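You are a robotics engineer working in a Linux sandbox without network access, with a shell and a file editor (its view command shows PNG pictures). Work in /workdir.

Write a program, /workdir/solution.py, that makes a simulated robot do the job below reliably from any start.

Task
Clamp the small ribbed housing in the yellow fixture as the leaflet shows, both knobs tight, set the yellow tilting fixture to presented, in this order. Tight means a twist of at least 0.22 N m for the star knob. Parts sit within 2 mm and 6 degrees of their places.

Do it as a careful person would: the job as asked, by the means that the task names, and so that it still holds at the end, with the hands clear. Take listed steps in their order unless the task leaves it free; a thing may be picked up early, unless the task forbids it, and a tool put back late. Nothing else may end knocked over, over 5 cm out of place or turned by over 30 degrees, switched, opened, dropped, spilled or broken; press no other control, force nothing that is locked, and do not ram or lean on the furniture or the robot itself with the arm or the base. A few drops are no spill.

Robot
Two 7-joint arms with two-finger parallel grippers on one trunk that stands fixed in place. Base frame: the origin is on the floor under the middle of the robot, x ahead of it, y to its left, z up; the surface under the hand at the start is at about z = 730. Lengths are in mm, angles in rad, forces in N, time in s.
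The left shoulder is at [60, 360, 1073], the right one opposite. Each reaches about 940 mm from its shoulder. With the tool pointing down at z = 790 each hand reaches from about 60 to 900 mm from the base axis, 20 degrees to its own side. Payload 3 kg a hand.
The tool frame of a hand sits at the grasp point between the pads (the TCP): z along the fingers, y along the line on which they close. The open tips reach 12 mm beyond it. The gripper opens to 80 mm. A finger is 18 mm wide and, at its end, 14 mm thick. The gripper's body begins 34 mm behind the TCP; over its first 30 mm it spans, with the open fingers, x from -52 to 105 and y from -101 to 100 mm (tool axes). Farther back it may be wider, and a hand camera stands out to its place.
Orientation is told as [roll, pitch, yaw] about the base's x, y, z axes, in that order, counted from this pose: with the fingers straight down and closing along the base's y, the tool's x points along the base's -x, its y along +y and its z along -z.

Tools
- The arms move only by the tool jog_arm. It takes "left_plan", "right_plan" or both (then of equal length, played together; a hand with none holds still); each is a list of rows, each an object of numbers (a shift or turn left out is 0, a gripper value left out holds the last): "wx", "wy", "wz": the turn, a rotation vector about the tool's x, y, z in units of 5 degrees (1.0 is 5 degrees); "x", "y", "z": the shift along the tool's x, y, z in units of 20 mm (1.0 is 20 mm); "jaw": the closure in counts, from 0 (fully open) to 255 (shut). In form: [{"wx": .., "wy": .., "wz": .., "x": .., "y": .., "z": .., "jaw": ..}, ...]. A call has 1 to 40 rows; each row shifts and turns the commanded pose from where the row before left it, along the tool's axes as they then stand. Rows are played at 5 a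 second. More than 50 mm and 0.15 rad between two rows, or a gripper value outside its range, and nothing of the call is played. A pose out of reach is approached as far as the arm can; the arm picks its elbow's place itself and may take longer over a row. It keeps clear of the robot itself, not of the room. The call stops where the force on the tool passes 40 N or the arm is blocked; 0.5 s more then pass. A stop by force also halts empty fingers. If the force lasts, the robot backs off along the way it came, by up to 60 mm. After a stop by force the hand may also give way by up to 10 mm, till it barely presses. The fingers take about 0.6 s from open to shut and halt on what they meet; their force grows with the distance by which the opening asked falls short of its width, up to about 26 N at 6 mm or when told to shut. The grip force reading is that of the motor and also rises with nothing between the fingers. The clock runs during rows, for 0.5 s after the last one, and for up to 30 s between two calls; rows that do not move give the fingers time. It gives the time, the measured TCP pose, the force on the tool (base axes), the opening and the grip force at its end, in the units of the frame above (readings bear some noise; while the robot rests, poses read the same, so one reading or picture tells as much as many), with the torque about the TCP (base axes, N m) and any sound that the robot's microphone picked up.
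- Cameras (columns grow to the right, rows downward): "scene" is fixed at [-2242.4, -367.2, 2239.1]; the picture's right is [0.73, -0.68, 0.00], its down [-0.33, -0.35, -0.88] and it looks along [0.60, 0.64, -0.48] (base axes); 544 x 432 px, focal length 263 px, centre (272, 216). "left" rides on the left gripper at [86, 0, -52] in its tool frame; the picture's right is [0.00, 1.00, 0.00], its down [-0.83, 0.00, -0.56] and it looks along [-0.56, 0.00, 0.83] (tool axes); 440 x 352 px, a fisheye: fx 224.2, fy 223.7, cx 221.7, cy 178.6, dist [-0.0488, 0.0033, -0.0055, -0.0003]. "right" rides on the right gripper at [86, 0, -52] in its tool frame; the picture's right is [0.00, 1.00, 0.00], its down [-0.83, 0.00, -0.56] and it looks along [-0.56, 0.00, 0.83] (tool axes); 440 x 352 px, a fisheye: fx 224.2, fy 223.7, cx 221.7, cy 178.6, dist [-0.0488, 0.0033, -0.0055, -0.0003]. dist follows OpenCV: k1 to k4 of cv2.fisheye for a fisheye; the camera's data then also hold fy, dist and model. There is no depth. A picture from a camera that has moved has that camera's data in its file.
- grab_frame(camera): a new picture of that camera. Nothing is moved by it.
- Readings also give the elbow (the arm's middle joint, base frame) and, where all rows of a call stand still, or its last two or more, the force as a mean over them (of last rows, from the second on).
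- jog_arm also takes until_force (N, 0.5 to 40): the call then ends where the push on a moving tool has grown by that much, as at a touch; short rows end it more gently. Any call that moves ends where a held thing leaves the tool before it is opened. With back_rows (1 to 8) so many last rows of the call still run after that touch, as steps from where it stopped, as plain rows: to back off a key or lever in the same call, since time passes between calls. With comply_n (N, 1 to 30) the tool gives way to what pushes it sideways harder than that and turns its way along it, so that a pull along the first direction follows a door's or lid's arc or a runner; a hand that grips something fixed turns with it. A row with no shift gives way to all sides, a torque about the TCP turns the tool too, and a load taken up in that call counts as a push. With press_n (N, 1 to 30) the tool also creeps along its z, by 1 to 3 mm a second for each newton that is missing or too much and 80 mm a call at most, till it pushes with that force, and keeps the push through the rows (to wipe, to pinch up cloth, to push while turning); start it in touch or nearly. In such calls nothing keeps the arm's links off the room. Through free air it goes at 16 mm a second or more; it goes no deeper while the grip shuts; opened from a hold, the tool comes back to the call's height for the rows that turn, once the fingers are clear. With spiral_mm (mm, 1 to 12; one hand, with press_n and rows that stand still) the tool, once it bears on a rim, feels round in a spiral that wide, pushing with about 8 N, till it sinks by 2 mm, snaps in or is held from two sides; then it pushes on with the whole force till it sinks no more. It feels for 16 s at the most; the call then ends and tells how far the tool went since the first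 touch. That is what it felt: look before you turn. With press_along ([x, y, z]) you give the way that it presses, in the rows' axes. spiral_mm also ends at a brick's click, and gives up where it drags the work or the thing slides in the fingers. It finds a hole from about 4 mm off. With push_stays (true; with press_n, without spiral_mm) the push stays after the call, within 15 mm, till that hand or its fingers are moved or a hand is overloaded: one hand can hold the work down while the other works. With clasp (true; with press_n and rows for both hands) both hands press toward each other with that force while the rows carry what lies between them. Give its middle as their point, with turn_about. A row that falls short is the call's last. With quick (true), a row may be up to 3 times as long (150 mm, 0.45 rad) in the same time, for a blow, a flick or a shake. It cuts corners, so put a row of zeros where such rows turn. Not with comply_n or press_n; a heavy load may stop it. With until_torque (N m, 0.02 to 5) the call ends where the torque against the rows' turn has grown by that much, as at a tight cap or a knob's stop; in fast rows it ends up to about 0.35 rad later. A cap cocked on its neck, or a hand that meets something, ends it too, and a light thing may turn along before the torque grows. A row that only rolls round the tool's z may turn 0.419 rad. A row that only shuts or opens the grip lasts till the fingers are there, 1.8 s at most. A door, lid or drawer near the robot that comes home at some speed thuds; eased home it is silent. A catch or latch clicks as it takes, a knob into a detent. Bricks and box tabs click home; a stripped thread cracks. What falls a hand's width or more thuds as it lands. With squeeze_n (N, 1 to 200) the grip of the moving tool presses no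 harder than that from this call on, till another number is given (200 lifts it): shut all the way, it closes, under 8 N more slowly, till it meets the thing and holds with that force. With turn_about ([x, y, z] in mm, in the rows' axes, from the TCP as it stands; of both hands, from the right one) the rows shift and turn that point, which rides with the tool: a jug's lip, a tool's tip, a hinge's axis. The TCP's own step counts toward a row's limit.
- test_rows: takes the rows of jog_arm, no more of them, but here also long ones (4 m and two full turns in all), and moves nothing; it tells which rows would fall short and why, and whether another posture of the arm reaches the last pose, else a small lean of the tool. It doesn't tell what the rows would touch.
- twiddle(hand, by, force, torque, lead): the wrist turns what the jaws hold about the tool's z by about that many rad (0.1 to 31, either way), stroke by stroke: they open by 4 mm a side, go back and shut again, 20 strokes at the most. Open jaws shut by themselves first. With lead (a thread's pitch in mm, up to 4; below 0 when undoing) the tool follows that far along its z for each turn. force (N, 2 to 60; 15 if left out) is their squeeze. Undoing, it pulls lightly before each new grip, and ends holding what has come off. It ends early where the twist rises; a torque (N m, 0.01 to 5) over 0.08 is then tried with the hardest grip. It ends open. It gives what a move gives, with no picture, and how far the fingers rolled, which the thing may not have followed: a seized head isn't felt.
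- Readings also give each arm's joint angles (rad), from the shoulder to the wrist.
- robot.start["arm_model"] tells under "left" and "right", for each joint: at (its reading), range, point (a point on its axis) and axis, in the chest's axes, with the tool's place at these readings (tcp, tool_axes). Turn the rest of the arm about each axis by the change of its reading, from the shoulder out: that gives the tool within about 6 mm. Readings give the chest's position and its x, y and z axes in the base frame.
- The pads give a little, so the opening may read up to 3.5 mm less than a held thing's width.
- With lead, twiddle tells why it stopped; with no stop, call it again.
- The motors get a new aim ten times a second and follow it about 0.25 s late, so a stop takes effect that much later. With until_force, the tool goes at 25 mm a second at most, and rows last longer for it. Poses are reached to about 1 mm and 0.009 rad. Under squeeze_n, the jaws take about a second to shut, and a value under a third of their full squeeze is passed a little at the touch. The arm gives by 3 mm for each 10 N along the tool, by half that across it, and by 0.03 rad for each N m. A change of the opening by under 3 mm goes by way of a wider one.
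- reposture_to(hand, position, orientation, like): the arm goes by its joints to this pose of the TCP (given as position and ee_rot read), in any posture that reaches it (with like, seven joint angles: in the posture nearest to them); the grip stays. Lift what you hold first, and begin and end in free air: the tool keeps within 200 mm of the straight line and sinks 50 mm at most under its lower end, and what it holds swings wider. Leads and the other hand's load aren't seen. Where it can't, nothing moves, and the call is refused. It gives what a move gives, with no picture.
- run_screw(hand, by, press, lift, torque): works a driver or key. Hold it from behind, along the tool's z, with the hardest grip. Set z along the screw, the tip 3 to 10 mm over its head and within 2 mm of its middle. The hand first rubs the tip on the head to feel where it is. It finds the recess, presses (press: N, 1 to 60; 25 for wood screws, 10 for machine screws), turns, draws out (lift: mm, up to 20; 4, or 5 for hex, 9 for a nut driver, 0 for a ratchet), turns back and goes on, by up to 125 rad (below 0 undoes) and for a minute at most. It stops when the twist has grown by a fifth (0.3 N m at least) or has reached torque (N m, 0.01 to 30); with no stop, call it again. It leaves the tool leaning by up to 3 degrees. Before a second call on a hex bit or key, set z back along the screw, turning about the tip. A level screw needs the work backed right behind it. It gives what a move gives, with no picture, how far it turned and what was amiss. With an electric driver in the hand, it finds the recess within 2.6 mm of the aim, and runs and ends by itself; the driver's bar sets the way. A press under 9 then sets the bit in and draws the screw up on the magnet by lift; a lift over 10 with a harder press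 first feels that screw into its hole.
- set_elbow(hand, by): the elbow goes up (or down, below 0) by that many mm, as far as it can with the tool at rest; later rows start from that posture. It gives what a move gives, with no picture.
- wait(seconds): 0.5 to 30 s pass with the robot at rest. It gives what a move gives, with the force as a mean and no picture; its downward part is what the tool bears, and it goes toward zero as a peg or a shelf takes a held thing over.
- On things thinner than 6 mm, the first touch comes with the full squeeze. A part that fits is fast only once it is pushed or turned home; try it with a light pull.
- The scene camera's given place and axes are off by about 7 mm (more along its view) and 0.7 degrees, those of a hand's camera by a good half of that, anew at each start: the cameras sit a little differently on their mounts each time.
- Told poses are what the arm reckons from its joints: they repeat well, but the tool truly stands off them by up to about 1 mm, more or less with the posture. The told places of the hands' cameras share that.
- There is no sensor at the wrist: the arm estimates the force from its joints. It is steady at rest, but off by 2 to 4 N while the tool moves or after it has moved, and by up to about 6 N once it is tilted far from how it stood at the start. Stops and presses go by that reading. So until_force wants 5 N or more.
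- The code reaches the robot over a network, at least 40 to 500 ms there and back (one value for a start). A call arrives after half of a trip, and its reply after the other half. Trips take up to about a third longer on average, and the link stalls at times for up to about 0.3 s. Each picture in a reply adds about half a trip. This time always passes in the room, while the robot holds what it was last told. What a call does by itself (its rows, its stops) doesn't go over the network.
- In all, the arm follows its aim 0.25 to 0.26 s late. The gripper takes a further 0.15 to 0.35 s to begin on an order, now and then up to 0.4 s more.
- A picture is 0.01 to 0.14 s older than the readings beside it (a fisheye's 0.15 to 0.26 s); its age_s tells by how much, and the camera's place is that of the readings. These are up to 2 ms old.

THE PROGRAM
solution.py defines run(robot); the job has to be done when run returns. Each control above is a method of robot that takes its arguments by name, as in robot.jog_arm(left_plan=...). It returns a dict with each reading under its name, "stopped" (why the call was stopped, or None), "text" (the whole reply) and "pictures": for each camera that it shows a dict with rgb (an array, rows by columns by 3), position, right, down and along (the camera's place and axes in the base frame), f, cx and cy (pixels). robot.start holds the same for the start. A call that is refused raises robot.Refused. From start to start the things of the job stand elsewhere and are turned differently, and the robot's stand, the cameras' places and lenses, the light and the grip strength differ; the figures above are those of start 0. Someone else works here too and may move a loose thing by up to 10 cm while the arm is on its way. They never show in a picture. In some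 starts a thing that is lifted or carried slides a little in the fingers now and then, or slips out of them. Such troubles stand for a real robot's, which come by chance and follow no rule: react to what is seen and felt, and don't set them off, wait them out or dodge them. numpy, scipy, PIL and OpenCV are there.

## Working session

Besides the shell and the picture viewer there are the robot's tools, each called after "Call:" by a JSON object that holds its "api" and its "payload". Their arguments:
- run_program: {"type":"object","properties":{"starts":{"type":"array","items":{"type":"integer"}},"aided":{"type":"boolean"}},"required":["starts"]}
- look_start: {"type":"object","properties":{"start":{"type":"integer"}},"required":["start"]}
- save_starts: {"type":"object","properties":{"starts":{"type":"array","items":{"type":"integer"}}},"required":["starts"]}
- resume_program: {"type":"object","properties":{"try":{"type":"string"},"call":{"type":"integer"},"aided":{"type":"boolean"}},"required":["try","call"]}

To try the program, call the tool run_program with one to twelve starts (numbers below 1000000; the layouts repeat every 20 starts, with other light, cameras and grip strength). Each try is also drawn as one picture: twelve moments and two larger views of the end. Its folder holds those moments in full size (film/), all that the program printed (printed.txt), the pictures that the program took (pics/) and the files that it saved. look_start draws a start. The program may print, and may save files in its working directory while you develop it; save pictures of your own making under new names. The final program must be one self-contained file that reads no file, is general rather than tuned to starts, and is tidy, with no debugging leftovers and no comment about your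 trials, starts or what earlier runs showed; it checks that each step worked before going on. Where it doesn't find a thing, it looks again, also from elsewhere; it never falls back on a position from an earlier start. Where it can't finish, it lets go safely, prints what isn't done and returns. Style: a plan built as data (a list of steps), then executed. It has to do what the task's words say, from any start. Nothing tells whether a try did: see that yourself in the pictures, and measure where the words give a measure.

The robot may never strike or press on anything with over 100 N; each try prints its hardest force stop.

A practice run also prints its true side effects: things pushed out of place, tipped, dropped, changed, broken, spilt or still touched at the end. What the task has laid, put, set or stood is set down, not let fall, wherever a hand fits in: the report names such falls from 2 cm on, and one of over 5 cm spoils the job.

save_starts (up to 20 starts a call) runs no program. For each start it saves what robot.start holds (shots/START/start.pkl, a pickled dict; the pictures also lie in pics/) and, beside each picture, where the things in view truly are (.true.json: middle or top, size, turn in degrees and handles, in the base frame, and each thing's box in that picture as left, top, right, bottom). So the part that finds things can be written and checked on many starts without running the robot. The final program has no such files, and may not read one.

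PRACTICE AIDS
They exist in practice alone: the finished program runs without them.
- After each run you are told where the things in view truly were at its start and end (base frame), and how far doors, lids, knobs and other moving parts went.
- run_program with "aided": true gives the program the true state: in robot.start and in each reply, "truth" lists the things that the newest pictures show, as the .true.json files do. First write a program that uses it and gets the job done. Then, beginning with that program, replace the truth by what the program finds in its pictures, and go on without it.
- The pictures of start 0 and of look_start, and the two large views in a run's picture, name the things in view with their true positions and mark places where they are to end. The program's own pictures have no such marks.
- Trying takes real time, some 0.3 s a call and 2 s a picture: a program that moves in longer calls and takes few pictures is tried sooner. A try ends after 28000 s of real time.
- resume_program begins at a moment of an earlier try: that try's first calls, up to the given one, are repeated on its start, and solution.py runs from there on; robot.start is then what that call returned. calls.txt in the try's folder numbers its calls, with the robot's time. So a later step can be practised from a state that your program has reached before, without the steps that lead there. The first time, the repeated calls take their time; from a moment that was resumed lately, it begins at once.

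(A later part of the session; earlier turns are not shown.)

```bash
cd /workdir/dev/src; cat 70_bench.py 80_job.py 90_plan.py
```

```text
# ---------------------------------------------------------------- what stands where

class Bench:
    """What is known of the table: the fixture, the leaflets, and the parts, loose or seated."""

    def __init__(self):
        self.fixture = None
        self.leaflets, self.loose, self.seated = [], [], {}

    def standing(self):
        leaflets = [box for pose in self.leaflets for box in placed(LEAFLET, pose)]
        return fixture_boxes(self.fixture) + leaflets + boxes_of(self.seated.values())

    def boxes(self, without=None):
        return self.standing() + boxes_of(thing for thing in self.loose if thing is not without)

    def forget(self, gone):
        self.loose = [thing for thing in self.loose if thing is not gone]

    def due(self, kind):
        """How many parts of a kind should be lying on the table."""
        return STOCK[kind.name] - sum(thing.kind.name == kind.name for thing in self.seated.values())

    def lying(self, kind):
        return [thing for thing in self.loose if thing.kind.name == kind.name]

    def lacks(self, kind):
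        return len(self.lying(kind)) < self.due(kind)

    def notice(self, views, around, reach):
        """Bring the upright loose parts up to date with what some pictures show round a place."""
        def remoteness(thing, others):
            return min((distance_between(thing.pose, other.pose) for other in others), default=np.inf)

        chart, loose = Chart.around(around, reach, 2.0), []
        for kind in filter(self.due, (HOUSING, STRAP, KNOB)):
            fallen = [thing for thing in self.lying(kind) if thing.kind.righting]
            seen = [thing for thing in spot_parts(views, kind, chart, self.standing())
                    if remoteness(thing, fallen) > 20]
            unseen = [thing for thing in self.lying(kind) if remoteness(thing, seen) > 20]
            unseen.sort(key=lambda thing: -remoteness(thing, seen))
            loose += (seen + unseen)[:self.due(kind)]
        self.loose = loose

    def look_again(self, view, thing):
        """A part as a closer picture shows it, turned as near to its old pose as its symmetry
        allows; None if it is no longer there."""
        self.forget(thing)
        pose, fit = fit_part([view], thing.kind, thing.pose, self.standing())
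        if fit.support > 0.8 * PLAINLY_SEEN:
            self.loose.append(Thing(thing.kind, pose))
        self.notice([view], thing.pose, 150)
        for other in self.loose:
            turn = wrapped(yaw_of(other.pose) - yaw_of(thing.pose), thing.kind.period)
            if other.kind is thing.kind and distance_between(other.pose, thing.pose) < 12 and abs(turn) < 15:
                self.forget(other)
                self.loose.append(Thing(other.kind, flat(*other.pose[:3, 3], yaw_of(thing.pose) + turn)))
                return self.loose[-1]
        return None

    def fixture_in(self, view, hidden_by=()):
        """The fixture's pose as one picture shows it; this cancels the arm's own small errors."""
        blockers = placed(FIXTURE_BLOCKERS, self.fixture) + boxes_of([*self.seated.values(), *hidden_by])
        pose, fit = fit_near(view, FIXTURE_EDGES, self.fixture, blockers, (1, 1, 0.7, 0.15, 0.15, 0.2), (4, 3, 2, 2))
        return pose if fit.support > 0.4 else self.fixture

    def shows_seated(self, view, thing):
        """Whether a picture shows a part at a pose on the fixture; a knob may have any yaw."""
        kind = thing.kind
        pose = self.fixture_in(view, [thing]) @ inverse(self.fixture) @ thing.pose
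        blockers = placed(FIXTURE_BLOCKERS, self.fixture) + placed(kind.walls, pose)
        fits = [fit_near(view, kind.edges, pose @ flat(0, 0, 0, yaw), blockers, (1, 1, 0.5, 1, 1, 4))[1]
                for yaw in (range(0, 60, 10) if kind is KNOB else [0])]
        fit = max(fits, key=lambda fit: fit.support)
        return fit.support > PLAINLY_SEEN and np.abs(fit.values[:5]).max() < 3.5


# ---------------------------------------------------------------- the job

PARKING = {"left": tool_at(420, 440, 1100), "right": tool_at(420, -440, 1100)}
SURVEY_REACH, MOST_ATTEMPTS = 520.0, 14
KNOB_OPENING, KNOB_GRIP = 52.0, KNOB_TIGHT + 21.0
TURNS_TO_CONTACT = (KNOB_STARTED - KNOB_TIGHT) / THREAD_PITCH
# Torques to try in turn, each for so many turns at most; weak fingers slip before the first.
TIGHTENING = ((0.48, 1.6), (0.38, 0.8), (0.3, 0.8))


class Job:
    """The steps of the job. Each raises Trouble if it fails, and can then be tried again."""

    def __init__(self, robot):
        self.robot = robot
        self.arms = [Arm(robot, side) for side in SHOULDERS]
        self.bench = Bench()
        self.load = None
        self.touched = None
        self.calibrated = set()
        self.rounds = 0
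        self.attempts, self.turns = Counter(), Counter()
        self.tilt = 0.0

    # ------------------------------------------------------------ moving about

    def move(self, arm, goal, width=None, then=()):
        """Go round all that is known to a pose, setting the jaws on the way."""
        balls = [hand_balls(round(arm.width)), hand_balls(round(width or arm.width))]
        if self.load and self.load.arm is arm:
            balls += [box.balls(11) for box in placed(self.load.thing.kind.boxes, self.load.held)]
        balls, boxes = np.vstack(balls), self.bench.boxes()
        way = route(arm, arm.pose, goal, balls, boxes)
        if way is None or not arm.could_follow([*way, *then]):
            raise Trouble(f"the {arm.side} arm finds no way to its goal")

        def leg(end):
            cramped = arm.clearances(arm.path([arm.pose, end], 10.0), balls, boxes).min() < CRAMPED
            arm.go(end, **(dict(step=5, until_force=1.5 * TOUCH) if cramped else {}))

        first, halfway, last, _ = way
        leg(first)
        if width is not None and abs(arm.width - width) > 2:
            arm.set_jaws(width)
        arm.go(halfway, last)
        if arm.clearances([goal, *then], np.empty((0, 4)), boxes).min() < FAR:
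            arm.raise_elbow()
        leg(goal)

    def park(self, but=None):
        for arm in self.arms:
            if arm is not but and apart(arm.pose, PARKING[arm.side])[0] > 20:
                self.move(arm, PARKING[arm.side])

    def hover(self, arm, pose, width=None, height=HOVER):
        """Come to rest over a pose; if the arm cannot, it shuns that pose from then on."""
        self.park(but=arm)
        try:
            self.move(arm, raised(pose, height), width, [pose])
        except Slip:
            raise
        except Trouble:
            arm.shunned.append(pose)
            raise

    def descend(self, arm, pose):
        if arm.feel(pose) > 3:
            arm.shunned.append(pose)
            raise Trouble(f"the {arm.side} hand met something on its way down")

    def let_go(self, arm):
        arm.set_jaws(release_width(arm.width))
        self.load = None
        arm.go(raised(arm.pose, HOVER), step=15)

    def recover(self):
        """After a trouble: set down what is held, let go of what is fixed, and see what is where."""
        if self.load and self.load.arm.width > 3:
            self.lay_aside()
        self.load = None
        for arm in self.arms:
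            if arm.width > 3 and arm.read("gripper_force") > 8:
                arm.set_jaws(release_width(arm.width))
        if self.touched:
            grasp, self.touched = self.touched, None
            self.look_for(grasp.arm, grasp.thing.kind, grasp.arm.pose)

    # ------------------------------------------------------------ looking about

    def looks_from(self, arm, poses):
        """Pictures from those of some poses that the arm can come to."""
        self.park(but=arm)
        views = []
        for pose in map(arm.drawn_in, poses):
            if (arm.clearances([pose], hand_balls(FULLY_OPEN), self.bench.boxes())[0] > 5
                    and succeeds(self.move, arm, pose, FULLY_OPEN)):
                views.append(arm.look())
        return views

    def overviews(self, arm):
        """Poses high over the arm's half of the table; they differ from round to round."""
        side = np.sign(arm.shoulder[1])
        x, z, pitch = ((0, 320, 25), (-130, 270, 20), (10, 250, 10))[self.rounds % 3]
        return [self.bench.fixture @ tool_at(x, side * y, z, 0, pitch) for y in (290, 50)]

    def find_fixture(self):
        views = [View(self.robot.start["pictures"][arm.side], arm, arm.width) for arm in self.arms]
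        for arm, y in itertools.product(self.arms, (400, 150)):
            if spot_fixture(views) is None:
                arm.go(tool_at(560, np.sign(arm.shoulder[1]) * y, 1150, 0, 10))
                views.append(arm.look())
        self.bench.fixture = spot_fixture(views)
        if self.bench.fixture is None:
            raise Trouble("the fixture is not to be seen")
        self.bench.leaflets = spot_leaflets(views, self.bench.fixture)

    def calibrate(self, arm, views):
        """Learn how an arm's camera sits on its mount. Returns the pictures taken for it."""
        side, fixture = np.sign(arm.shoulder[1]), self.bench.fixture
        places = ((-10, 165, 0), (0, 215, side * 55), (0, 215, -side * 90))
        close = self.looks_from(arm, [fixture @ tool_at(x, 0, z, yaw) for x, z, yaw in places])
        mount, fixture, support = fit_cameras(views + close, fixture)
        if support < 0.6 or len(views + close) < 4:
            raise Trouble(f"the {arm.side} camera's pictures do not fit the fixture")
        arm.mount, self.bench.fixture = mount, fixture
        self.calibrated.add(arm)
        return close

    def survey(self):
        """Look over the whole table with both hands. Returns the pictures."""
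        bench, views = self.bench, []
        arms = sorted(self.arms, key=lambda arm: -apart(arm.pose, PARKING[arm.side])[0])
        tours = [(arm, self.overviews(arm)) for arm in arms]
        self.rounds += 1
        for arm, poses in tours:
            own = self.looks_from(arm, poses)
            views += own if arm in self.calibrated else own + self.calibrate(arm, own)
        bench.leaflets = spot_leaflets(views, bench.fixture) or bench.leaflets
        bench.loose = [thing for thing in bench.loose if thing.kind.righting]
        bench.notice(views, bench.fixture, SURVEY_REACH)
        return views

    def examine(self, kind, views, around, reach):
        """While a part is missing, look closely at what else the pictures show on the table."""
        bench, chart = self.bench, Chart.around(around, reach, 2.0)
        for spot in strangers(views, chart, bench.fixture, bench.boxes(), radius_of(kind)):
            if bench.lacks(kind):
                arm = min(self.arms, key=lambda arm: np.linalg.norm(arm.shoulder - spot))
                close = self.looks_from(arm, viewpoints(arm, spot, bench.boxes()))
                thing = identify(close, kind.name, spot, bench.boxes())
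                bench.loose += [thing] if thing else []

    def look_for(self, arm, kind, place):
        """Look round a place for a part that has gone astray there."""
        above = [tool_at(*place[:2, 3], TABLE + height, yaw, 20)
                 for height, yaw in ((210, 0), (300, -np.sign(arm.shoulder[1]) * 60))]
        self.examine(kind, self.looks_from(arm, above), place, 200)

    # ------------------------------------------------------------ handling parts

    def install(self, seat):
        """Bring a part to its seat, by way of a better place on the table if need be."""
        while seat.name not in self.bench.seated:
            self.attempts[seat.name] += 1
            if self.attempts[seat.name] > MOST_ATTEMPTS:
                raise Trouble(f"{seat.name} has not come to its seat")
            if self.bench.lacks(seat.kind):
                self.examine(seat.kind, self.survey(), self.bench.fixture, SURVEY_REACH)
            carry = easiest_carry(self.arms, self.bench, seat)
            if carry is None:
                self.bench.loose = []
                for arm in self.arms:
                    arm.shunned.clear()
                raise Trouble(f"no {seat.kind.name} is in sight and within reach")
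            grasp = self.approach(carry)
            if grasp is None:
                continue
            if len(carry.trail):
                self.drag(grasp, carry.trail)
            else:
                self.take(grasp)
                place = carry.destination @ inverse(carry.grasp.held) @ grasp.held
                if carry.seated:
                    self.insert(seat, place)
                else:
                    self.lay_down(place, shove=True)
            self.touched = None

    def approach(self, carry):
        """Hover over a part and look. Returns the grasp on it as seen, or None if the plan is stale."""
        grasp, arm, planned = carry.grasp, carry.grasp.arm, carry.grasp.thing
        self.hover(arm, tool_pose(grasp), grasp.opening)
        thing = self.bench.look_again(arm.look(), planned)
        if thing is None:
            if self.bench.lacks(planned.kind):
                self.look_for(arm, planned.kind, planned.pose)
            return None
        if len(carry.trail):
            return grasp._replace(thing=thing) if distance_between(thing.pose, planned.pose) < 3 else None
        pose = thing.pose @ inverse(grasp.held)
        if thing.kind is KNOB:
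            pose = shifted(tool_pose(grasp), (thing.pose - planned.pose)[:3, 3])
        room = arm.clearances(arm.path([raised(pose, HOVER), pose], 15.0), hand_balls(grasp.opening),
                              self.bench.boxes(without=thing))
        if room.min() < 0.5 or not arm.reaches(pose, slack=10.0):
            return None
        return grasp._replace(thing=thing, held=inverse(pose) @ thing.pose)

    def touch(self, grasp):
        """Note that a part is about to be disturbed, so that its place is no longer known."""
        self.bench.forget(grasp.thing)
        self.touched = grasp

    def drag(self, grasp, trail):
        """Draw a part along the table with a fingertip, from the hover."""
        arm = grasp.arm
        self.touch(grasp)
        self.descend(arm, raised(trail[0], 5))
        arm.feel(raised(trail[0], -9), step=3)
        depth = arm.measured()[2, 3] - trail[0, 2, 3] - DRAG_PRESS
        if depth < -5 - DRAG_PRESS:
            arm.shunned.append(trail[0])
            raise Trouble(f"the {arm.side} fingertip misses the {grasp.thing.kind.name}")
        arm.glide(*raised(trail, depth), until_force=3 * TOUCH)
        arm.go(raised(arm.pose, HOVER), step=15)
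        self.look_for(arm, grasp.thing.kind, arm.pose)

    def take(self, grasp):
        """Grip a part from the hover, and lift it."""
        arm, pose = grasp.arm, tool_pose(grasp)
        self.touch(grasp)
        arm.go(raised(pose, HOVER - 8))
        self.descend(arm, pose)
        width = arm.set_jaws(0)
        if not (abs(width - grasp.grip.width) < 5 if grasp.grip.square else width > 6):
            arm.shunned.append(pose)
            raise Trouble(f"the {arm.side} hand closed to {width:.0f} mm on the {grasp.thing.kind.name}")
        self.load = grasp
        arm.go(raised(pose, HOVER), step=15)

    def measure_load(self):
        """See how the part sits in the fingers. Returns the picture."""
        arm, kind = self.load.arm, self.load.thing.kind
        view = arm.look()
        if arm.play([{}]) or arm.width < 3:
            raise Slip(f"the {kind.name} slipped from the {arm.side} hand")
        held, fit = fit_in_hand(view, kind, self.load.held)
        if fit.support < 0.3:
            raise Trouble(f"the {kind.name} sits oddly in the {arm.side} hand")
        self.load = self.load._replace(held=held)
        return view

    def lay_down(self, place, shove=False):
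        """Set the held part on the table; a fallen one may then be shoved over."""
        arm, kind = self.load.arm, self.load.thing.kind
        pose = place @ inverse(self.load.held)
        self.hover(arm, pose)
        if arm.feel(raised(pose, -8)) > 28:
            arm.shunned.append(pose)
            raise Trouble(f"the place for the {kind.name} is not free")
        if shove and kind.righting and kind.righting.shove:
            arm.set_jaws(kind.righting.opening)
            self.load = None
            shifts = apply(flat(0, 0, 0, yaw_of(place)), [(0, y, z) for y, z in kind.righting.shove])
            arm.go(*(shifted(arm.pose, shift + UP) for shift in shifts), step=5)
        self.let_go(arm)
        if kind.righting:
            self.look_for(arm, kind, place)
        else:
            self.bench.notice([arm.look()], place, 150)

    def lay_aside(self):
        """Set the held part down on a free spot or, failing that, where it came from."""
        boxes = self.bench.boxes()
        spots = free_spots(self.arms, self.bench.fixture, boxes)[:8]
        places = [flat(*spot, yaw) for spot in spots for yaw in range(0, 360, 30)]
        ways = carries([self.load], places, boxes, False, 1) if places else []
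        if not (ways and succeeds(self.lay_down, ways[0].destination)) and self.load:
            self.lay_down(flat(*self.load.thing.pose[:2, 3], TABLE, yaw_of(self.load.thing.pose)))

    def aim(self, seat, place):
        """Bring the held part just over its seat, by sight. Returns its seated pose as seen."""
        arm, in_fixture = self.load.arm, inverse(self.bench.fixture) @ place
        for _ in range(3):
            view = self.measure_load()
            carried = arm.pose @ self.load.held
            place = self.bench.fixture_in(view, [Thing(seat.kind, carried)]) @ in_fixture
            if seat.kind is KNOB:
                place = place @ flat(0, 0, 0, yaw_of(inverse(place) @ carried))
            distance, angle = apart(carried, raised(place, seat.lead + 6))
            arm.go(raised(place, seat.lead + 6) @ inverse(self.load.held), step=10)
            if distance < 1.5 and angle < 1.5:
                break
        return place

    def insert(self, seat, place):
        """Carry the held part to its seat, slide it home, and let go; take it back if it sits badly."""
        arm = self.load.arm
        self.measure_load()
        self.hover(arm, place @ inverse(self.load.held), height=seat.lead + 16)
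        for _ in range(3):
            seen = self.aim(seat, place)
            if arm.slide_on(seen @ inverse(self.load.held)):
                break
            arm.go(raised(seen, seat.lead + 10) @ inverse(self.load.held), step=10)
        else:
            raise Trouble(f"{seat.name} does not slide home")
        grasp = self.load._replace(thing=Thing(seat.kind, arm.pose @ self.load.held))
        origin = self.load.thing
        self.let_go(arm)
        if not self.sits(arm, seat, flat(*place[:3, 3], yaw_of(seen))):
            self.hover(arm, tool_pose(grasp), release_width(grasp.grip.width))
            self.take(grasp)
            self.load = self.load._replace(thing=origin)
            raise Trouble(f"{seat.name} does not sit as it should")

    def sits(self, arm, seat, place):
        """Whether a part is seen on its seat, from where the hand is or else from other sides."""
        if not self.bench.shows_seated(arm.look(), Thing(seat.kind, place)):
            poses = [tool_at(*place[:2, 3], TABLE + 210, yaw) for yaw in (-40, 40)]
            if not any(self.bench.shows_seated(view, Thing(seat.kind, place))
                       for view in self.looks_from(arm, poses)):
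                return False
        self.bench.seated[seat.name] = Thing(seat.kind, place)
        return True

    # ------------------------------------------------------------ turning the knobs

    def free_yaws(self, seat):
        """The arm that can turn a knob in the longest strokes, and its range of yaw there."""
        x, y, _ = apply(self.bench.fixture, seat.place)
        yaws = np.arange(-240, 241, 5)
        poses = np.array([tool_at(x, y, TABLE + KNOB_GRIP, yaw) for yaw in yaws])
        boxes = fixture_boxes(self.bench.fixture) + [box for pose in self.bench.leaflets for box in placed(LEAFLET, pose)]
        ranges = []
        for arm in self.arms:
            free = approach_gaps(arm, poses, KNOB_OPENING, boxes) >= 6
            for is_free, group in itertools.groupby(zip(free, yaws), key=lambda pair: pair[0]):
                run = [yaw for _, yaw in group]
                if is_free:
                    middle = poses[np.searchsorted(yaws, np.median(run))]
                    ranges.append((min(run[-1] - run[0], 210) - arm.stretch(middle) / 10, arm, run[0], run[-1]))
        if not ranges:
            raise Trouble(f"no hand has room to turn {seat.name}")
        _, arm, low, high = max(ranges, key=lambda entry: entry[0])
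        spare = max(high - low - 210, 0) / 2
        return arm, low + spare, high - spare

    def wind(self, seat, goal, torque, rate):
        """Turn a knob clockwise, stroke by stroke, till it has made so many turns in all.

        Ends sooner, and then returns True, if a fresh grip cannot move it on with this torque.
        """
        arm, low, high = self.free_yaws(seat)
        over = flat(*seat.place[:2], 0)
        pose = tool_at(*(self.bench.fixture @ over)[:2, 3], TABLE + KNOB_GRIP, high)
        self.hover(arm, pose, KNOB_OPENING, 30)
        self.descend(arm, shifted(pose, ((self.bench.fixture_in(arm.look()) - self.bench.fixture) @ over)[:3, 3]))
        firm = False
        for _ in range(60):
            left = 360 * (goal - self.turns[seat.name])
            if firm or left < 10:
                break
            arm.roll(arm.coordinates(arm.pose)[6] - high, 20, jaws=KNOB_OPENING)
            if abs(arm.set_jaws(0) - 32) > 5:
                del self.bench.seated[seat.name], self.turns[seat.name]
                raise Trouble(f"the {arm.side} hand does not find {seat.name}")
            stopped = arm.roll(min(high - low, left), rate, until_torque=torque)
            turned = high - arm.coordinates(arm.pose)[6]
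            self.turns[seat.name] += turned / 360
            firm = "torque" in (stopped or "") and turned < 10
        self.let_go(arm)
        return firm

    def run_down(self, seat):
        """Screw a knob down till it nearly bears on its strap; put it on again if it has come off."""
        self.install(seat)
        self.wind(seat, TURNS_TO_CONTACT - 0.3, 0.35, 20)

    def tighten(self, seat):
        if seat.name not in self.bench.seated:
            self.run_down(seat)
        if not any(self.wind(seat, self.turns[seat.name] + turns, torque, 4)
                   for torque, turns in TIGHTENING):
            raise Trouble(f"{seat.name} does not come tight")
        place = self.bench.fixture @ flat(*seat.place[:2], KNOB_TIGHT)
        if not self.sits(self.free_yaws(seat)[0], seat, place):
            raise Trouble(f"{seat.name} is not seen down on its strap")

    # ------------------------------------------------------------ tilting

    def present(self):
        """Pull the lever toward the robot, up to its stop."""
        fixture = self.bench.fixture

        def on_lever(angle, lean, back=0):
            return fixture @ lever(angle) @ tool_at(0, 0, LEVER_GRIP, 0, lean) @ frame((0, 0, -back))

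        arm = min(self.arms, key=lambda arm: arm.stretch(on_lever(0, 0)))
        lean = next((lean for lean in (-10, -20, -30)
                     if arm.reaches(on_lever(self.tilt, lean, HOVER), slack=-15.0)), -40)
        arc = [on_lever(angle, lean) for angle in np.linspace(self.tilt, LEVER_TRAVEL, 17)]
        self.park(but=arm)
        self.move(arm, on_lever(self.tilt, lean, HOVER), 50, arc)
        self.descend(arm, arc[0])
        if abs(arm.set_jaws(0) - 22) > 4:
            raise Trouble(f"the {arm.side} hand does not find the lever")
        arm.go(*arc[1:])
        arm.glide(on_lever(LEVER_TRAVEL + 2, lean), step=2, until_force=TOUCH)
        arm.set_jaws(50)
        arm.go(on_lever(LEVER_TRAVEL, lean, 85), step=15)
        arm.go(raised(arm.pose, 80))
        views = self.looks_from(arm, [fixture @ tool_at(-90, y, 290, 0, 5) for y in (-60, 30)])
        self.tilt = tilt_seen(views, fixture)
        if self.tilt < LEVER_TRAVEL - 3:
            raise Trouble(f"the fixture is tilted by only {self.tilt:.0f} degrees")


# ---------------------------------------------------------------- the plan

Step = namedtuple("Step", "text action arguments", defaults=[()])
TRIES = 6

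PLAN = [
    Step("find the fixture", Job.find_fixture),
    Step("look over the table", Job.survey),
    Step("set the housing on its pins", Job.install, [ON_PINS]),
    Step("lay the left strap", Job.install, [LEFT_STRAP]),
    Step("lay the right strap", Job.install, [RIGHT_STRAP]),
    Step("put on the left knob", Job.install, [LEFT_KNOB]),
    Step("run the left knob down", Job.run_down, [LEFT_KNOB]),
    Step("put on the right knob", Job.install, [RIGHT_KNOB]),
    Step("run the right knob down", Job.run_down, [RIGHT_KNOB]),
    Step("tighten the right knob", Job.tighten, [RIGHT_KNOB]),
    Step("tighten the left knob", Job.tighten, [LEFT_KNOB]),
    Step("try the right knob again", Job.tighten, [RIGHT_KNOB]),
    Step("tilt the fixture to presented", Job.present),
    Step("take the hands away", Job.park),
]


def run(robot):
    job = Job(robot)
    for number, step in enumerate(PLAN):
        for _ in range(TRIES):
            if succeeds(step.action, job, *step.arguments):
                break
            for _ in range(TRIES):
                if succeeds(job.recover):
                    break
        else:
            succeeds(job.park)
            print("Not done:", "; ".join(step.text for step in PLAN[number:]))
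            return
    print("Done: the housing is clamped and the fixture is presented.")
```

```bash
cd /workdir/dev; for f in hooks.py ed.py dv.py t14.py t17.py t28.py t33.py t35.py t37.py res.py; do echo "#### $f"; cat $f; done; ls ../runs | tail -30
```

```text
#### hooks.py


import pickle, time, builtins
_n = [0]; TAG = ['v', None]; _log = open('log.txt', 'w'); _T = [0, 0]
np.set_printoptions(precision=2, suppress=True, linewidth=200)
def log(*a): _log.write(f'[{_T[1]} {_T[0]:.0f}s] ' + ' '.join(map(str, a)) + '\n'); _log.flush()
def print(*a): builtins.print(*a); log('PRINT', *a)
def _p(T): return f'{np.round(T[:3,3]).astype(int).tolist()}y{yaw_of(T):.0f}'
def _tp(T): return f'{np.round(T[:3,3]).astype(int).tolist()}y{yaw_of(T@POINTING_DOWN):.0f}t{180-lean_of(T):.0f}'
_T0 = {}; LIMIT = [1400]
_call = Arm.call
def _c(self, control, **a):
    r = _call(self, control, **a); _T[0] = r.get('t', _T[0]); _T[1] += 1
    if _T[0] and _T[0] - _T0.setdefault('t', _T[0]) > LIMIT[0]: log('ABORT'); raise SystemExit('time limit')
    if r.get('stopped'): log('  stop', self.side, r['stopped'].split(':')[-1][:50], np.round(self.read('position')).tolist(), 'F', self.read('contact_force'), 'T', self.read('torque'), 'w', self.width)
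    for line in r['text'].splitlines():
        if not line.startswith(('left', 'right', 'chest', 'head', 't:', 'stopped', 'truth', 'stops so', 'hardest press')) and control != 'grab_frame': log('  TEXT', line[:150])
    return r
Arm.call = _c
_cf = Arm.could_follow
def _c2(self, poses):
    _T[1] += 1; r = _cf(self, poses)
    if not r: log('  cannot follow', self.side, [_tp(p) for p in poses[:5]])
    return r
Arm.could_follow = _c2
_look = Arm.look
def _save(self):
    view = _look(self); rep = self.reading
    pic = dict(rep['pictures'][self.side], side=self.side, width=self.width, truth=rep.get('truth'), tag=TAG[0], note=TAG[1], mount=self.mount, t=rep['t'], fixture=JOB[0].bench.fixture, held=JOB[0].load and JOB[0].load.held, kind=JOB[0].load and JOB[0].load.thing.kind.name, seated={k: t.pose for k, t in JOB[0].bench.seated.items()}, leaflets=JOB[0].bench.leaflets)
    pickle.dump(pic, open(f'p{_n[0]:03d}.pkl', 'wb')); view.name = _n[0]; _n[0] += 1
    log('  pic', view.name, TAG[0], self.side, _tp(self.pose))
    return view
Arm.look = _save
JOB = []
_init = Job.__init__
def _i(self, robot): _init(self, robot); JOB.append(self)
Job.__init__ = _i
def _wrap(owner, name, after=None, before=None, tag=True):
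    f = owner[name] if isinstance(owner, dict) else getattr(owner, name)
    def g(*a, **k):
        old = TAG[0]
        if tag: TAG[0] = name
        if before: log(name, before(*a, **k))
        t0 = time.process_time()
        try: r = f(*a, **k)
        finally: TAG[0] = old
        if after: log('  ' + name, after(r, *a, **k), f'({time.process_time()-t0:.1f})' if time.process_time() - t0 > 1 else '')
        return r
    if isinstance(owner, dict): owner[name] = g
    else:
        setattr(owner, name, g)
        for i, s in enumerate(PLAN):
            if s.action is f: PLAN[i] = s._replace(action=g)
G = globals()
def _k(kind): return kind.name + str([k is kind for k in KINDS].index(True))
def _carry(c, *a):
    if c is None: return 'None'
    g = c.grasp
    return f"{_k(g.thing.kind)} {_p(g.thing.pose)} {g.arm.side} {_tp(g.thing.pose@inverse(g.held))} {tuple(g.grip)} open {g.opening} -> {'seat' if c.seated else 'drag' if len(c.trail) else 'stage'} {_p(c.destination)} cost {c.cost:.1f}"
_wrap(G, 'easiest_carry', _carry, tag=False)
_wrap(G, 'fit_in_hand', lambda r, *a: f'{r[1].values} sup {r[1].support:.2f} n {r[1].count}', tag=False)
_fn = fit_near; _best = []
def fit_near(v, e, *a, **k):
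    r = _fn(v, e, *a, **k)
    if e is KNOB.edges and TAG[0] == 'sits':
        _best.append(r)
        if len(_best) < 6: return r
        b = max(_best, key=lambda r: r[1].support); _best.clear()
    else: b = r
    log(f"  fit_near {'fixture' if e is FIXTURE_EDGES else 'part'} {b[1].values} sup {b[1].support:.2f} n {b[1].count}")
    return r
_wrap(G, 'fit_cameras', lambda r, *a: f'{r[0][:3,3]} {turn_of(r[0])} F {r[1][:3,3]} {yaw_of(r[1]):.2f} sup {r[2]:.2f}', tag=False)
_wrap(G, 'spot_leaflets', lambda r, *a: [_p(l) for l in r], tag=False)
_wrap(Bench, 'notice', lambda r, b, *a: ' '.join(t.kind.name[0] + _p(t.pose) for t in b.loose), tag=False)
_wrap(Arm, 'feel', lambda r, *a, **k: f'left {r:.1f}', tag=False)
_wrap(G, 'identify', lambda r, *a: r and (_k(r.kind), _p(r.pose)), tag=False)
_wrap(G, 'strangers', lambda r, *a: [s[:2].round().tolist() for s in r], tag=False)
_wrap(G, 'tilt_seen', lambda r, *a: r, tag=False)
_sj = Arm.set_jaws; _G = []
def _s(self, w):
    r = _sj(self, w)
    if w == 0 and TAG[0] not in ('run_down', 'tighten'): log('  grip', self.side, r, self.read('gripper_force'))
    return r
Arm.set_jaws = _s
_re = Arm.raise_elbow
def _r(self):
    e = self.read('elbow'); j = self.read('joint angles')[4]; _re(self); log('  elbow', e, j, '->', self.read('elbow'), self.read('joint angles')[4])
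Arm.raise_elbow = _r
_wrap(Job, 'free_yaws', lambda r, *a: (r[0].side, *r[1:]), tag=False)
_wrap(Job, 'wind', lambda r, j, seat, *a: f'{r} turns {j.turns[seat.name]:.2f} {a}', tag=False)
for _name in ('install', 'run_down', 'tighten'): _wrap(Job, _name, before=lambda j, s, *a: s.name)
for _name in ('survey', 'look_for', 'approach', 'drag', 'take', 'lay_down', 'aim', 'insert', 'sits', 'examine', 'lay_aside', 'present', 'recover'):
    if hasattr(Job, _name): _wrap(Job, _name, before=lambda *a, **k: '')
#### ed.py
def sub(f,a,b,c=1):
    f='/workdir/dev/'+f; s=open(f).read(); assert a in s,(f,a); open(f,'w').write(s.replace(a,b,c))
def cut(f,a,b,new):
    f='/workdir/dev/'+f; s=open(f).read(); i=s.index(a); j=s.index(b,i) if b else len(s); open(f,'w').write(s[:i]+new+s[j:])
#### dv.py
from mods import *
inject(globals())
import time,json
np.set_printoptions(precision=2,suppress=True,linewidth=160)
def area(o): return 0.5*np.sum(o[:,0]*np.roll(o[:,1],-1)-o[:,1]*np.roll(o[:,0],-1))
def show(v,gain=110): return np.clip(v.rgb[...,::-1]*gain,0,255).astype(np.uint8)
def dots(im,uv,col=(0,0,255),r=6):
    for u in uv: cv2.circle(im,tuple(np.round(np.asarray(u)*8).astype(int)),r,col,-1,cv2.LINE_AA,3)
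    return im
def draw(v,items,sc=2,gain=110):
    im=cv2.resize(show(v,gain),None,fx=sc,fy=sc,interpolation=cv2.INTER_CUBIC)
    for k,(e,T) in enumerate(items): dots(im,(v.project(apply(T,e.points))+.5)*sc-.5,[(0,0,255),(0,255,0),(255,128,0)][k%3])
    return im
def crop(v,T,e,size=300,gain=110,more=()):
    uv=v.project(apply(T,e.points)); c=(uv.min(0)+uv.max(0))/2; r=max(np.ptp(uv,axis=0).max()*0.65,20); sc=size/2/r
    M=np.array([[sc,0,size/2-sc*c[0]],[0,sc,size/2-sc*c[1]]])
    im=cv2.warpAffine(show(v,gain),M,(size,size),flags=cv2.INTER_CUBIC)
    for e2,T2 in more: dots(im,v.project(apply(T2,e2.points))@M[:,:2].T+M[:,2],(0,255,0),5)
    return dots(im,uv@M[:,:2].T+M[:,2],r=5)
def ortho(v,T,z,xr,yr,res):
    ch=Chart(xr,yr,res); im=v.colours(v.project(apply(T,ch.points(z))))
    return im.transpose(1,0,2)
def label(im,s): cv2.putText(im,s,(3,13),0,0.42,(0,255,255),1); return im
def sheet(ims,cols,out='a.png'):
    ims=list(ims)
    while len(ims)%cols: ims.append(np.zeros_like(ims[0]))
    cv2.imwrite(out,np.vstack([np.hstack(ims[i:i+cols]) for i in range(0,len(ims),cols)]))
TKINDS={'small ribbed housing':HOUSING,'clamp strap':STRAP,'star knob':KNOB}
def true_pose(t): return flat(t['centre'][0],t['centre'][1],t['foot_top_z'][0],t['yaw'])
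def run_pics(d):
    return [load(f) for f in sorted(glob.glob(d+'/p[0-9]*.pkl'))]
def all_truth(pics):
    seen={}
    for p in pics:
        for t in p['truth'] or []: seen[(t['name'],tuple(t['centre']))]=t
    return list(seen.values())
def true_fixture(pics):
    t=[t for t in all_truth(pics) if 'pivot' in t][0]; return flat(*t['pivot'][:2],730)
def calibrated(d):
    pics=run_pics(d); arms={s:types.SimpleNamespace(mount=np.eye(4),side=s) for s in ('left','right')}
    views=[View(p,arms[p['side']],p['width']) for p in pics]
    for k,(v,p) in enumerate(zip(views,pics)): v.pic=p; v.name=k
    F=true_fixture(pics)
    for s,a in arms.items():
        a.mount,F,sup=fit_cameras([v for v in views if v.arm is a and v.pic['tag'] in ('survey','cal')][:5],F@flat(4,-3,0,1))
    return pics,views,F
#### t14.py
from dv import *
import sys
def views_of(d):
    out=[]
    for k,p in enumerate(run_pics(d)):
        v=View(p,types.SimpleNamespace(mount=p['mount'],side=p['side']),p['width']); v.pic=p; v.name=k; out.append(v)
    return out
if __name__=='__main__':
    vs=views_of('../runs/023_start17'); ims=[]
    for k in (28,30,34,46,48):
        v=vs[k]; p=v.pic
        held,fit=fit_in_hand(v,KNOB,p['held']); T=v.tool@held
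        tr=[t for t in p['truth'] if t['name']=='star knob']
        print(k,fit,apply(T,[0,0,10.5]),lean_of(T),[(t['centre'],t['foot_top_z']) for t in tr])
        e=v.facing(KNOB.edges,T,placed(KNOB.walls,T))
        ims+= [crop(v,T,e,400,220)]
        ims+= [crop(v,T,e[:0]+e[np.array([e.points[:,0].argmin(),e.points[:,0].argmax(),e.points[:,1].argmin(),e.points[:,1].argmax()])],400,220)]
    sheet(ims,4)
#### t17.py
from t14 import *
class Fake:
    Refused=RuntimeError
    def __init__(s):
        s.start={}
        for side in SHOULDERS:
            s.start.update({side+'_position':PARKING[side][:3,3],side+'_ee_rot':[0,0,0],side+'_gripper_width':80})
def bench_of(p):
    b=Bench(); b.fixture=p['fixture']; b.leaflets=p['leaflets']
    b.seated={k:Thing(HOUSING if 'hous' in k else STRAP if 'strap' in k else KNOB,T) for k,T in p['seated'].items()}
    return b
if __name__=='__main__':
  for d,k in (('40',29),('49',35)):
    v=views_of('../runs/029_start'+d)[k]; p=v.pic; b=bench_of(p); arm=Arm(Fake(),p['side'])
    balls=np.vstack([hand_balls(33)]+[x.balls(11) for x in placed(KNOB.boxes,p['held'])])
    ps=np.array([raised(v.tool,h) for h in range(0,200,20)])
    print(arm.clearances(ps,balls,b.boxes()), arm.reaches(ps,10), arm.wrist(v.tool)[1])
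    for i,box in enumerate(b.boxes()):
        c=arm.clearances(ps,balls,[box])
        if c.min()<8: print(i,box.extents,c)
#### t28.py
from layouts import *
from t17 import Fake
import sys
K={k.name:k for k in (HOUSING,STRAP,KNOB)}
def desc(c):
    g=c.grasp; T=tool_pose(g)
    return f"{g.arm.side[0]}{turn_of(flat(0,0,0,-yaw_of(T@POINTING_DOWN))@T@POINTING_DOWN)[1]:.0f}{'' if c.seated else 'S'}{'D'+str(np.round(c.destination[:2,3]-g.thing.pose[:2,3]).astype(int).tolist()) if len(c.trail) else '' if g.grip.square else 'x'}:{c.cost:.1f}"
def routed(c,b,seat):
    g=c.grasp; arm=g.arm; T=tool_pose(g); out=''
    if route(arm,PARKING[arm.side],raised(T,HOVER),np.vstack([hand_balls(80),hand_balls(round(g.opening))]),b.boxes()) is None: out+='!in'
    if not len(c.trail):
        balls=np.vstack([hand_balls(g.grip.width)]+[x.balls(11) for x in placed(g.thing.kind.boxes,g.held)])
        D=c.destination@inverse(g.held)
        if route(arm,raised(T,HOVER),raised(D,seat.lead+16 if c.seated else HOVER),balls,b.boxes(without=g.thing)) is None: out+='!carry'
        if route(arm,raised(D,HOVER),PARKING[arm.side],hand_balls(round(release_width(g.grip.width))),b.boxes(without=g.thing)) is None: out+='!out'
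    return out
def simulate(F,L,loose,seats=(ON_PINS,LEFT_STRAP,RIGHT_STRAP,LEFT_KNOB,RIGHT_KNOB)):
    arms=[Arm(Fake(),s) for s in SHOULDERS]; b=Bench(); b.fixture,b.leaflets,b.loose=F,L,loose; out=[]
    for seat in seats:
      for hop in range(4):
        c=easiest_carry(arms,b,seat)
        if c is None: out.append('NONE'); break
        out.append(desc(c)+routed(c,b,seat)); b.forget(c.grasp.thing)
        if c.seated: break
        b.loose.append(Thing(seat.kind,flat(*c.destination[:2,3],TABLE,yaw_of(c.destination))))
      b.seated[seat.name]=Thing(seat.kind,F@flat(*seat.place,-90))
    return out
if __name__=='__main__':
  for s,(F,L,T) in enumerate(load('layouts.pkl')):
    if len(sys.argv)>1 and str(s) not in sys.argv[1:]: continue
    t0=time.time(); print(s,*simulate(F,L,[Thing(K[n],p) for n,p in T]),round(time.time()-t0,1),flush=True)
#### t33.py
from t17 import *
def near(arm,T,w,b):
    balls=hand_balls(w); c=np.vstack([apply(T,balls[:,:3]),arm.forearm(T[None])[0]]); r=np.r_[balls[:,3],FOREARM_BALLS[:,2]]
    out=[]
    for box in b.boxes():
        d=box.distance(c)-r; i=d.argmin()
        for name,sl in (('hand',slice(0,len(balls))),('arm',slice(len(balls),None))):
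            i=np.arange(len(d))[sl][d[sl].argmin()]
            out.append((round(d[i],1),name,balls[i].round().tolist() if i<len(balls) else i-len(balls),np.round(box.middle[:3,3]).tolist(),box.half.tolist()))
    for o in sorted(out,key=lambda o:o[0])[:5]: print('   ',o)
if __name__=='__main__':
    vs=views_of('../runs/036_start55'); v=vs[51]; b=bench_of(v.pic); arm=Arm(Fake(),'right')
    for h in (60,30,13,0): print(h); near(arm,raised(v.tool,h),58,b)
    vs=views_of('../runs/036_start72')
    for v in vs:
        if v.pic['tag']=='approach' and v.width<3:
            print(v.name,v.tool[:3,3],yaw_of(v.tool@POINTING_DOWN)); near(Arm(Fake(),'left'),raised(v.tool,-55),0,bench_of(v.pic))
#### t35.py
from t17 import *
import sys
rows=[]; ims=[]
for d in sorted(glob.glob('../runs/03[69]_start*')):
    vs=views_of(d); alltr=all_truth([v.pic for v in vs])
    others=[t for t in alltr if t['name'] in('oil seal','wide bore plug')]
    for v in vs:
        p=v.pic
        if p['tag'] not in('approach','lay_down','examine','look_for') or p['held'] is not None or p['fixture'] is None: continue
        b=bench_of(p)
        for t in (p['truth'] or []):
            if t['name'] in('star knob','oil seal','wide bore plug') and t['foot_top_z'][0]<731 and t.get('tilt',0)<3:
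                T=true_pose(t); dist=apart(v.camera,T)[0]
                if dist>260 or not v.shows(raised(T,21)[None,:3,3],b.standing(),25)[0]: continue
                best=max((fit_part([v],KNOB,T@flat(0,0,0,y),b.standing()) for y in ((0,) if 'knob' in t['name'] else (0,20,40))),key=lambda r:r[1].support)
                rows.append((t['name'],round(dist),round(best[1].support,2),best[1].count,has_its_colour(v,KNOB,best[0]),d[-7:],v.name))
                if 'knob' not in t['name'] and len(ims)<12 and dist<190: ims.append(label(crop(v,best[0],KNOB.edges[::3],200),f'{dist:.0f} {best[1].support:.2f}'))
for n in ('oil seal','wide bore plug'): print(n,sorted([r[1:5] for r in rows if r[0]==n]))
k=[r for r in rows if r[0]=='star knob']
for lo,hi in((0,150),(150,200),(200,260)):
    s=np.array([r[2] for r in k if lo<=r[1]<hi]); print(lo,hi,len(s),np.percentile(s,[0,5,10,25,50,90]),np.mean([r[4] for r in k if lo<=r[1]<hi]))
sheet(ims,6)
#### t37.py
from layouts import *
from t17 import Fake
K={k.name:k for k in (HOUSING,STRAP,KNOB)}
LY=load('layouts.pkl')
def best(s,xy,offs,rolls,lifts,openings=(47,)):
    F,L,T=LY[s]; arms=[Arm(Fake(),x) for x in SHOULDERS]; b=Bench(); b.fixture,b.leaflets=F,L
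    for seat in (ON_PINS,LEFT_STRAP,RIGHT_STRAP): b.seated[seat.name]=Thing(seat.kind,F@flat(*seat.place,-90))
    P=min((p for n,p in T if n=='knob'),key=lambda p:np.linalg.norm(p[:2,3]-xy)); th=Thing(KNOB,P)
    out=[]
    for arm in arms:
        ch=list(itertools.product(range(0,360,10),TILTS,rolls,offs,lifts))
        poses=[]
        for yaw,t,r,o,l in ch:
            h=max(17+l,2+7*math.cos(math.radians(t))+9*abs(math.sin(math.radians(t)))+37.5*abs(math.sin(math.radians(r))))
            poses.append(flat(*P[:3,3],yaw)@tool_at(o,0,h,0,t)@frame(turn=(r,0,0))@inverse(PAD_MIDDLE))
        g=approach_gaps(arm,np.array(poses),47,b.boxes(),boxes_of([th]))
        for i in np.argsort(-g)[:3]: out.append((round(g[i],1),arm.side[0],ch[i]))
        out.append((-99,int((g>2.5).sum())))
    return sorted(out,key=lambda o:-o[0])[:3],[o[1] for o in out if o[0]==-99]
for s,xy in((15,(830,-131)),(16,(837,-74))):
    for offs,rolls,lifts in(((0,),(0,),(0,)),((0,),(0,),(0,4)),((-5,0,5),(0,),(0,)),((-5,0,5),(0,),(0,4)),((0,),(-12,-6,0,6,12),(0,)),((-5,0,5),(-12,0,12),(4,))):
        print(s,offs,rolls,lifts,best(s,xy,offs,rolls,lifts),flush=True)
#### res.py
"""python res.py RUN PIC FIRST_STEP LAST_STEP [extra code file] -> solution.py resuming with that picture's state"""
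from dv import *
import sys,subprocess
pics=run_pics('../runs/'+sys.argv[1])[:int(sys.argv[2])+1]; p=pics[-1]
mounts={q['side']:q['mount'].tolist() for q in pics}
extra=open(sys.argv[5]).read() if len(sys.argv)>5 else 'def prelude(job): pass\n'
code=f'''
{extra}
_init2 = Job.__init__
def _i2(self, robot):
    _init2(self, robot); b = self.bench
    b.fixture = np.array({p['fixture'].tolist()}); b.leaflets = [np.array(l) for l in {[l.tolist() for l in p['leaflets']]}]
    b.seated = {{k: Thing(HOUSING if 'hous' in k else STRAP if 'strap' in k else KNOB, np.array(T)) for k, T in { {k:T.tolist() for k,T in p['seated'].items()} }.items()}}
    for arm in self.arms: arm.mount = np.array({mounts}[arm.side]); self.calibrated.add(arm); arm.look()
    self.rounds = 1
    prelude(self)
Job.__init__ = _i2
PLAN[:] = PLAN[{sys.argv[3]}:{sys.argv[4]}]
'''
open('/tmp/res_hook.py','w').write(code); subprocess.run(['./mk.sh','hooks.py','/tmp/res_hook.py'])
033_start50
034_start50
035_start51
035_start53
036_start55
036_start58
036_start59
036_start60
036_start66
036_start67
036_start68
036_start69
036_start70
036_start72
036_start74
036_start76
037_start76
038_start76
039_start112
039_start115
039_start116
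039_start132
039_start136
039_start62
039_start65
039_start75
039_start77
039_start92
039_start95
039_start96
```

```bash
cd /workdir/runs; for s in 96 116 136 75 95 115; do echo "=== $s"; grep -nE "easiest_carry.*(drag|None)|^\[[0-9]+ [0-9]+s\] drag|PRINT|identify" 039_start$s/log.txt | cut -c1-220 | head -30; done
```

```text
=== 96
73:[88 163s]   easiest_carry strap1 [846, 10, 730]y75 left [859, 23, 759]y-177t32 (0, 0, 0, False) open 0 -> drag [846, 106, 730]y75 cost 16.5 (12.7)
79:[93 184s] drag 
94:[116 231s]   identify ('strap1', '[846, 69, 730]y75') 
95:[116 231s]   easiest_carry strap1 [846, 69, 730]y75 left [856, 82, 759]y179t38 (0, 0, 0, False) open 0 -> drag [846, 93, 730]y75 cost 16.8 (21.6)
101:[123 267s] drag 
116:[146 312s]   identify ('strap1', '[847, 82, 730]y74') 
189:[255 531s]   easiest_carry knob2 [838, -76, 730]y40 right [839, -59, 768]y174t19 (0, 0, 0, False) open 0 -> drag [850, -96, 730]y40 cost 18.4 (10.9)
195:[263 558s] drag 
208:[288 601s]   identify ('knob8', '[851, -96, 730]y89') (2.7)
209:[288 601s]   easiest_carry None (9.6)
210:[288 601s] PRINT   trouble: no knob is in sight and within reach
230:[315 666s] PRINT   trouble: the right hand closed to 21 mm on the knob
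240:[337 705s]   identify ('knob13', '[845, -95, 730]y106') (3.4)
242:[337 705s]   easiest_carry None (1.6)
243:[337 705s] PRINT   trouble: no knob is in sight and within reach
258:[367 766s]   identify ('knob9', '[846, -98, 730]y-75') (3.2)
259:[367 766s]   easiest_carry None (1.6)
260:[367 766s] PRINT   trouble: no knob is in sight and within reach
275:[397 829s]   identify ('knob13', '[845, -94, 730]y105') (3.1)
276:[397 829s]   easiest_carry None (1.5)
277:[397 829s] PRINT   trouble: no knob is in sight and within reach
291:[423 882s]   identify None (1.8)
293:[428 890s]   identify None 
295:[431 893s]   identify None 
296:[431 893s]   easiest_carry None 
297:[431 893s] PRINT   trouble: no knob is in sight and within reach
299:[434 902s] PRINT Not done: put on the right knob; run the right knob down; tighten the right knob; tighten the left knob; try the right knob again; tilt the fixture to presented; take the hands away
=== 116
71:[87 138s]   easiest_carry strap1 [846, 10, 730]y76 left [859, 24, 759]y-179t34 (0, 0, 0, False) open 0 -> drag [846, 106, 730]y76 cost 16.5 (13.2)
77:[93 161s] drag 
87:[99 173s] PRINT   trouble: the left arm was stopped: stopped in row 2 (left hand): the arm was blocked; the commanded pose is now the measured one
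98:[118 205s]   identify ('strap1', '[843, 70, 730]y75') 
100:[118 205s]   easiest_carry strap1 [843, 70, 730]y75 left [854, 83, 759]y179t38 (0, 0, 0, False) open 0 -> drag [843, 94, 730]y75 cost 16.9 (19.0)
106:[125 238s] drag 
119:[147 278s]   identify ('strap1', '[842, 92, 730]y76') 
191:[256 482s]   easiest_carry knob2 [836, -75, 730]y40 right [837, -59, 768]y178t20 (0, 0, 0, False) open 0 -> drag [856, -110, 730]y40 cost 19.2 (10.9)
197:[264 510s] drag 
210:[287 547s]   identify ('knob6', '[858, -106, 730]y105') (2.5)
211:[287 547s]   easiest_carry None (8.3)
212:[287 547s] PRINT   trouble: no knob is in sight and within reach
227:[316 605s]   identify None (2.6)
229:[321 613s]   identify None 
231:[324 616s]   identify None 
232:[324 616s]   easiest_carry None 
233:[324 616s] PRINT   trouble: no knob is in sight and within reach
276:[378 695s] PRINT   trouble: the right hand closed to 0 mm on the knob
286:[396 716s]   identify ('knob6', '[858, -106, 730]y105') (3.2)
288:[396 716s]   easiest_carry None (9.2)
289:[396 716s] PRINT   trouble: no knob is in sight and within reach
312:[425 789s] PRINT   trouble: the knob sits oddly in the right hand
329:[450 828s]   identify None (2.9)
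333:[459 847s]   identify None (2.9)
337:[468 866s]   identify None (2.9)
351:[493 910s]   identify None (3.0)
353:[498 922s]   identify None 
356:[508 937s]   identify None (1.8)
357:[508 937s]   easiest_carry None 
358:[508 937s] PRINT   trouble: no knob is in sight and within reach
=== 136
51:[68 116s] PRINT   trouble: something slipped from the left hand
61:[84 140s]   identify ('strap1', '[777, 297, 730]y155') 
73:[94 153s] PRINT   trouble: something slipped from the left hand
83:[110 177s]   identify ('strap5', '[786, 305, 730]y138') 
104:[143 232s]   identify ('strap1', '[450, 41, 730]y-180') 
130:[167 267s]   easiest_carry strap1 [845, 11, 730]y76 left [863, 30, 759]y-145t30 (0, 0, 0, False) open 0 -> drag [846, 107, 730]y76 cost 16.4 (11.6)
136:[172 286s] drag 
149:[194 327s]   identify ('strap1', '[844, 105, 730]y76') 
200:[262 432s]   identify None (1.1)
204:[275 450s]   identify None (2.9)
208:[288 472s]   identify None (2.6)
216:[297 491s] PRINT   trouble: the right hand closed to 0 mm on the knob
226:[317 522s]   identify ('knob2', '[776, -266, 730]y-1') (2.6)
230:[329 544s]   identify None (2.8)
234:[342 570s]   identify None (3.0)
278:[424 740s]   easiest_carry knob2 [836, -74, 730]y42 right [836, -55, 767]y-180t16 (0, 0, 0, False) open 0 -> drag [856, -108, 730]y42 cost 19.1 (12.3)
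284:[431 766s] drag 
297:[457 808s]   identify ('knob2', '[857, -118, 730]y29') (3.0)
389:[689 1330s] PRINT   trouble: the fixture is tilted by only 37 degrees
398:[706 1355s] PRINT   trouble: the fixture is tilted by only 36 degrees
407:[723 1380s] PRINT   trouble: the fixture is tilted by only 36 degrees
=== 75
129:[173 291s]   easiest_carry knob2 [829, -131, 730]y37 right [840, -124, 771]y131t49 (0, 0, 0, False) open 0 -> drag [796, -187, 730]y37 cost 15.8 (14.0)
135:[181 319s] drag 
148:[206 362s]   identify ('knob2', '[782, -192, 730]y39') (2.9)
228:[360 662s] PRINT Done: the housing is clamped and the fixture is presented.
=== 95
126:[168 322s]   easiest_carry knob2 [829, -131, 730]y37 right [835, -130, 770]y169t32 (0, 0, 0, False) open 0 -> drag [797, -186, 730]y37 cost 16.0 (11.6)
132:[176 349s] drag 
145:[203 400s]   identify ('knob2', '[788, -205, 730]y29') (3.1)
263:[470 1057s] PRINT Done: the housing is clamped and the fixture is presented.
=== 115
79:[97 172s] PRINT   trouble: something slipped from the left hand
89:[113 198s]   identify ('strap1', '[731, 296, 730]y168') 
149:[199 377s]   easiest_carry knob2 [829, -132, 730]y37 right [841, -124, 771]y129t48 (0, 0, 0, False) open 0 -> drag [797, -187, 730]y37 cost 15.9 (14.2)
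155:[207 408s] drag 
167:[229 453s]   identify None (2.0)
169:[234 464s]   identify None 
171:[237 468s]   identify None 
184:[268 520s]   identify ('knob12', '[796, -182, 730]y14') (3.0)
185:[268 520s]   easiest_carry knob12 [796, -182, 730]y14 right [799, -166, 772]y134t34 (0, 0, 0, False) open 0 -> drag [796, -278, 730]y14 cost 16.0 (17.0)
191:[273 546s] drag 
196:[277 555s] PRINT   trouble: the right fingertip misses the knob
206:[298 594s]   identify ('knob6', '[792, -187, 730]y62') (2.6)
208:[298 594s]   easiest_carry knob6 [792, -187, 730]y62 right [799, -171, 763]y155t24 (0, 0, 0, False) open 0 -> drag [760, -242, 730]y62 cost 16.7 (22.4)
214:[303 626s] drag 
217:[305 632s] PRINT   trouble: the right fingertip misses the knob
226:[321 668s]   identify ('knob2', '[779, -204, 730]y2') (2.0)
311:[488 1029s] PRINT Done: the housing is clamped and the fixture is presented.
```

```bash
cd /workdir/runs; ls 039_start96 | head -20; cat 039_start96/printed.txt | head -40; ls 039_start96/film
```

```text
calls.txt
film
film.png
log.txt
p000.pkl
p001.pkl
p002.pkl
p003.pkl
p004.pkl
p005.pkl
p006.pkl
p007.pkl
p008.pkl
p009.pkl
p010.pkl
p011.pkl
p012.pkl
p013.pkl
p014.pkl
p015.pkl
  trouble: no knob is in sight and within reach
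  trouble: the right hand closed to 21 mm on the knob
  trouble: no knob is in sight and within reach
  trouble: no knob is in sight and within reach
  trouble: no knob is in sight and within reach
  trouble: no knob is in sight and within reach
Not done: put on the right knob; run the right knob down; tighten the right knob; tighten the left knob; try the right knob again; tilt the fixture to presented; take the hands away
00_0s.png
01_28s.png
02_82s.png
03_121s.png
04_154s.png
05_199s.png
06_305s.png
07_381s.png
08_472s.png
09_586s.png
10_813s.png
11_902s.png
```

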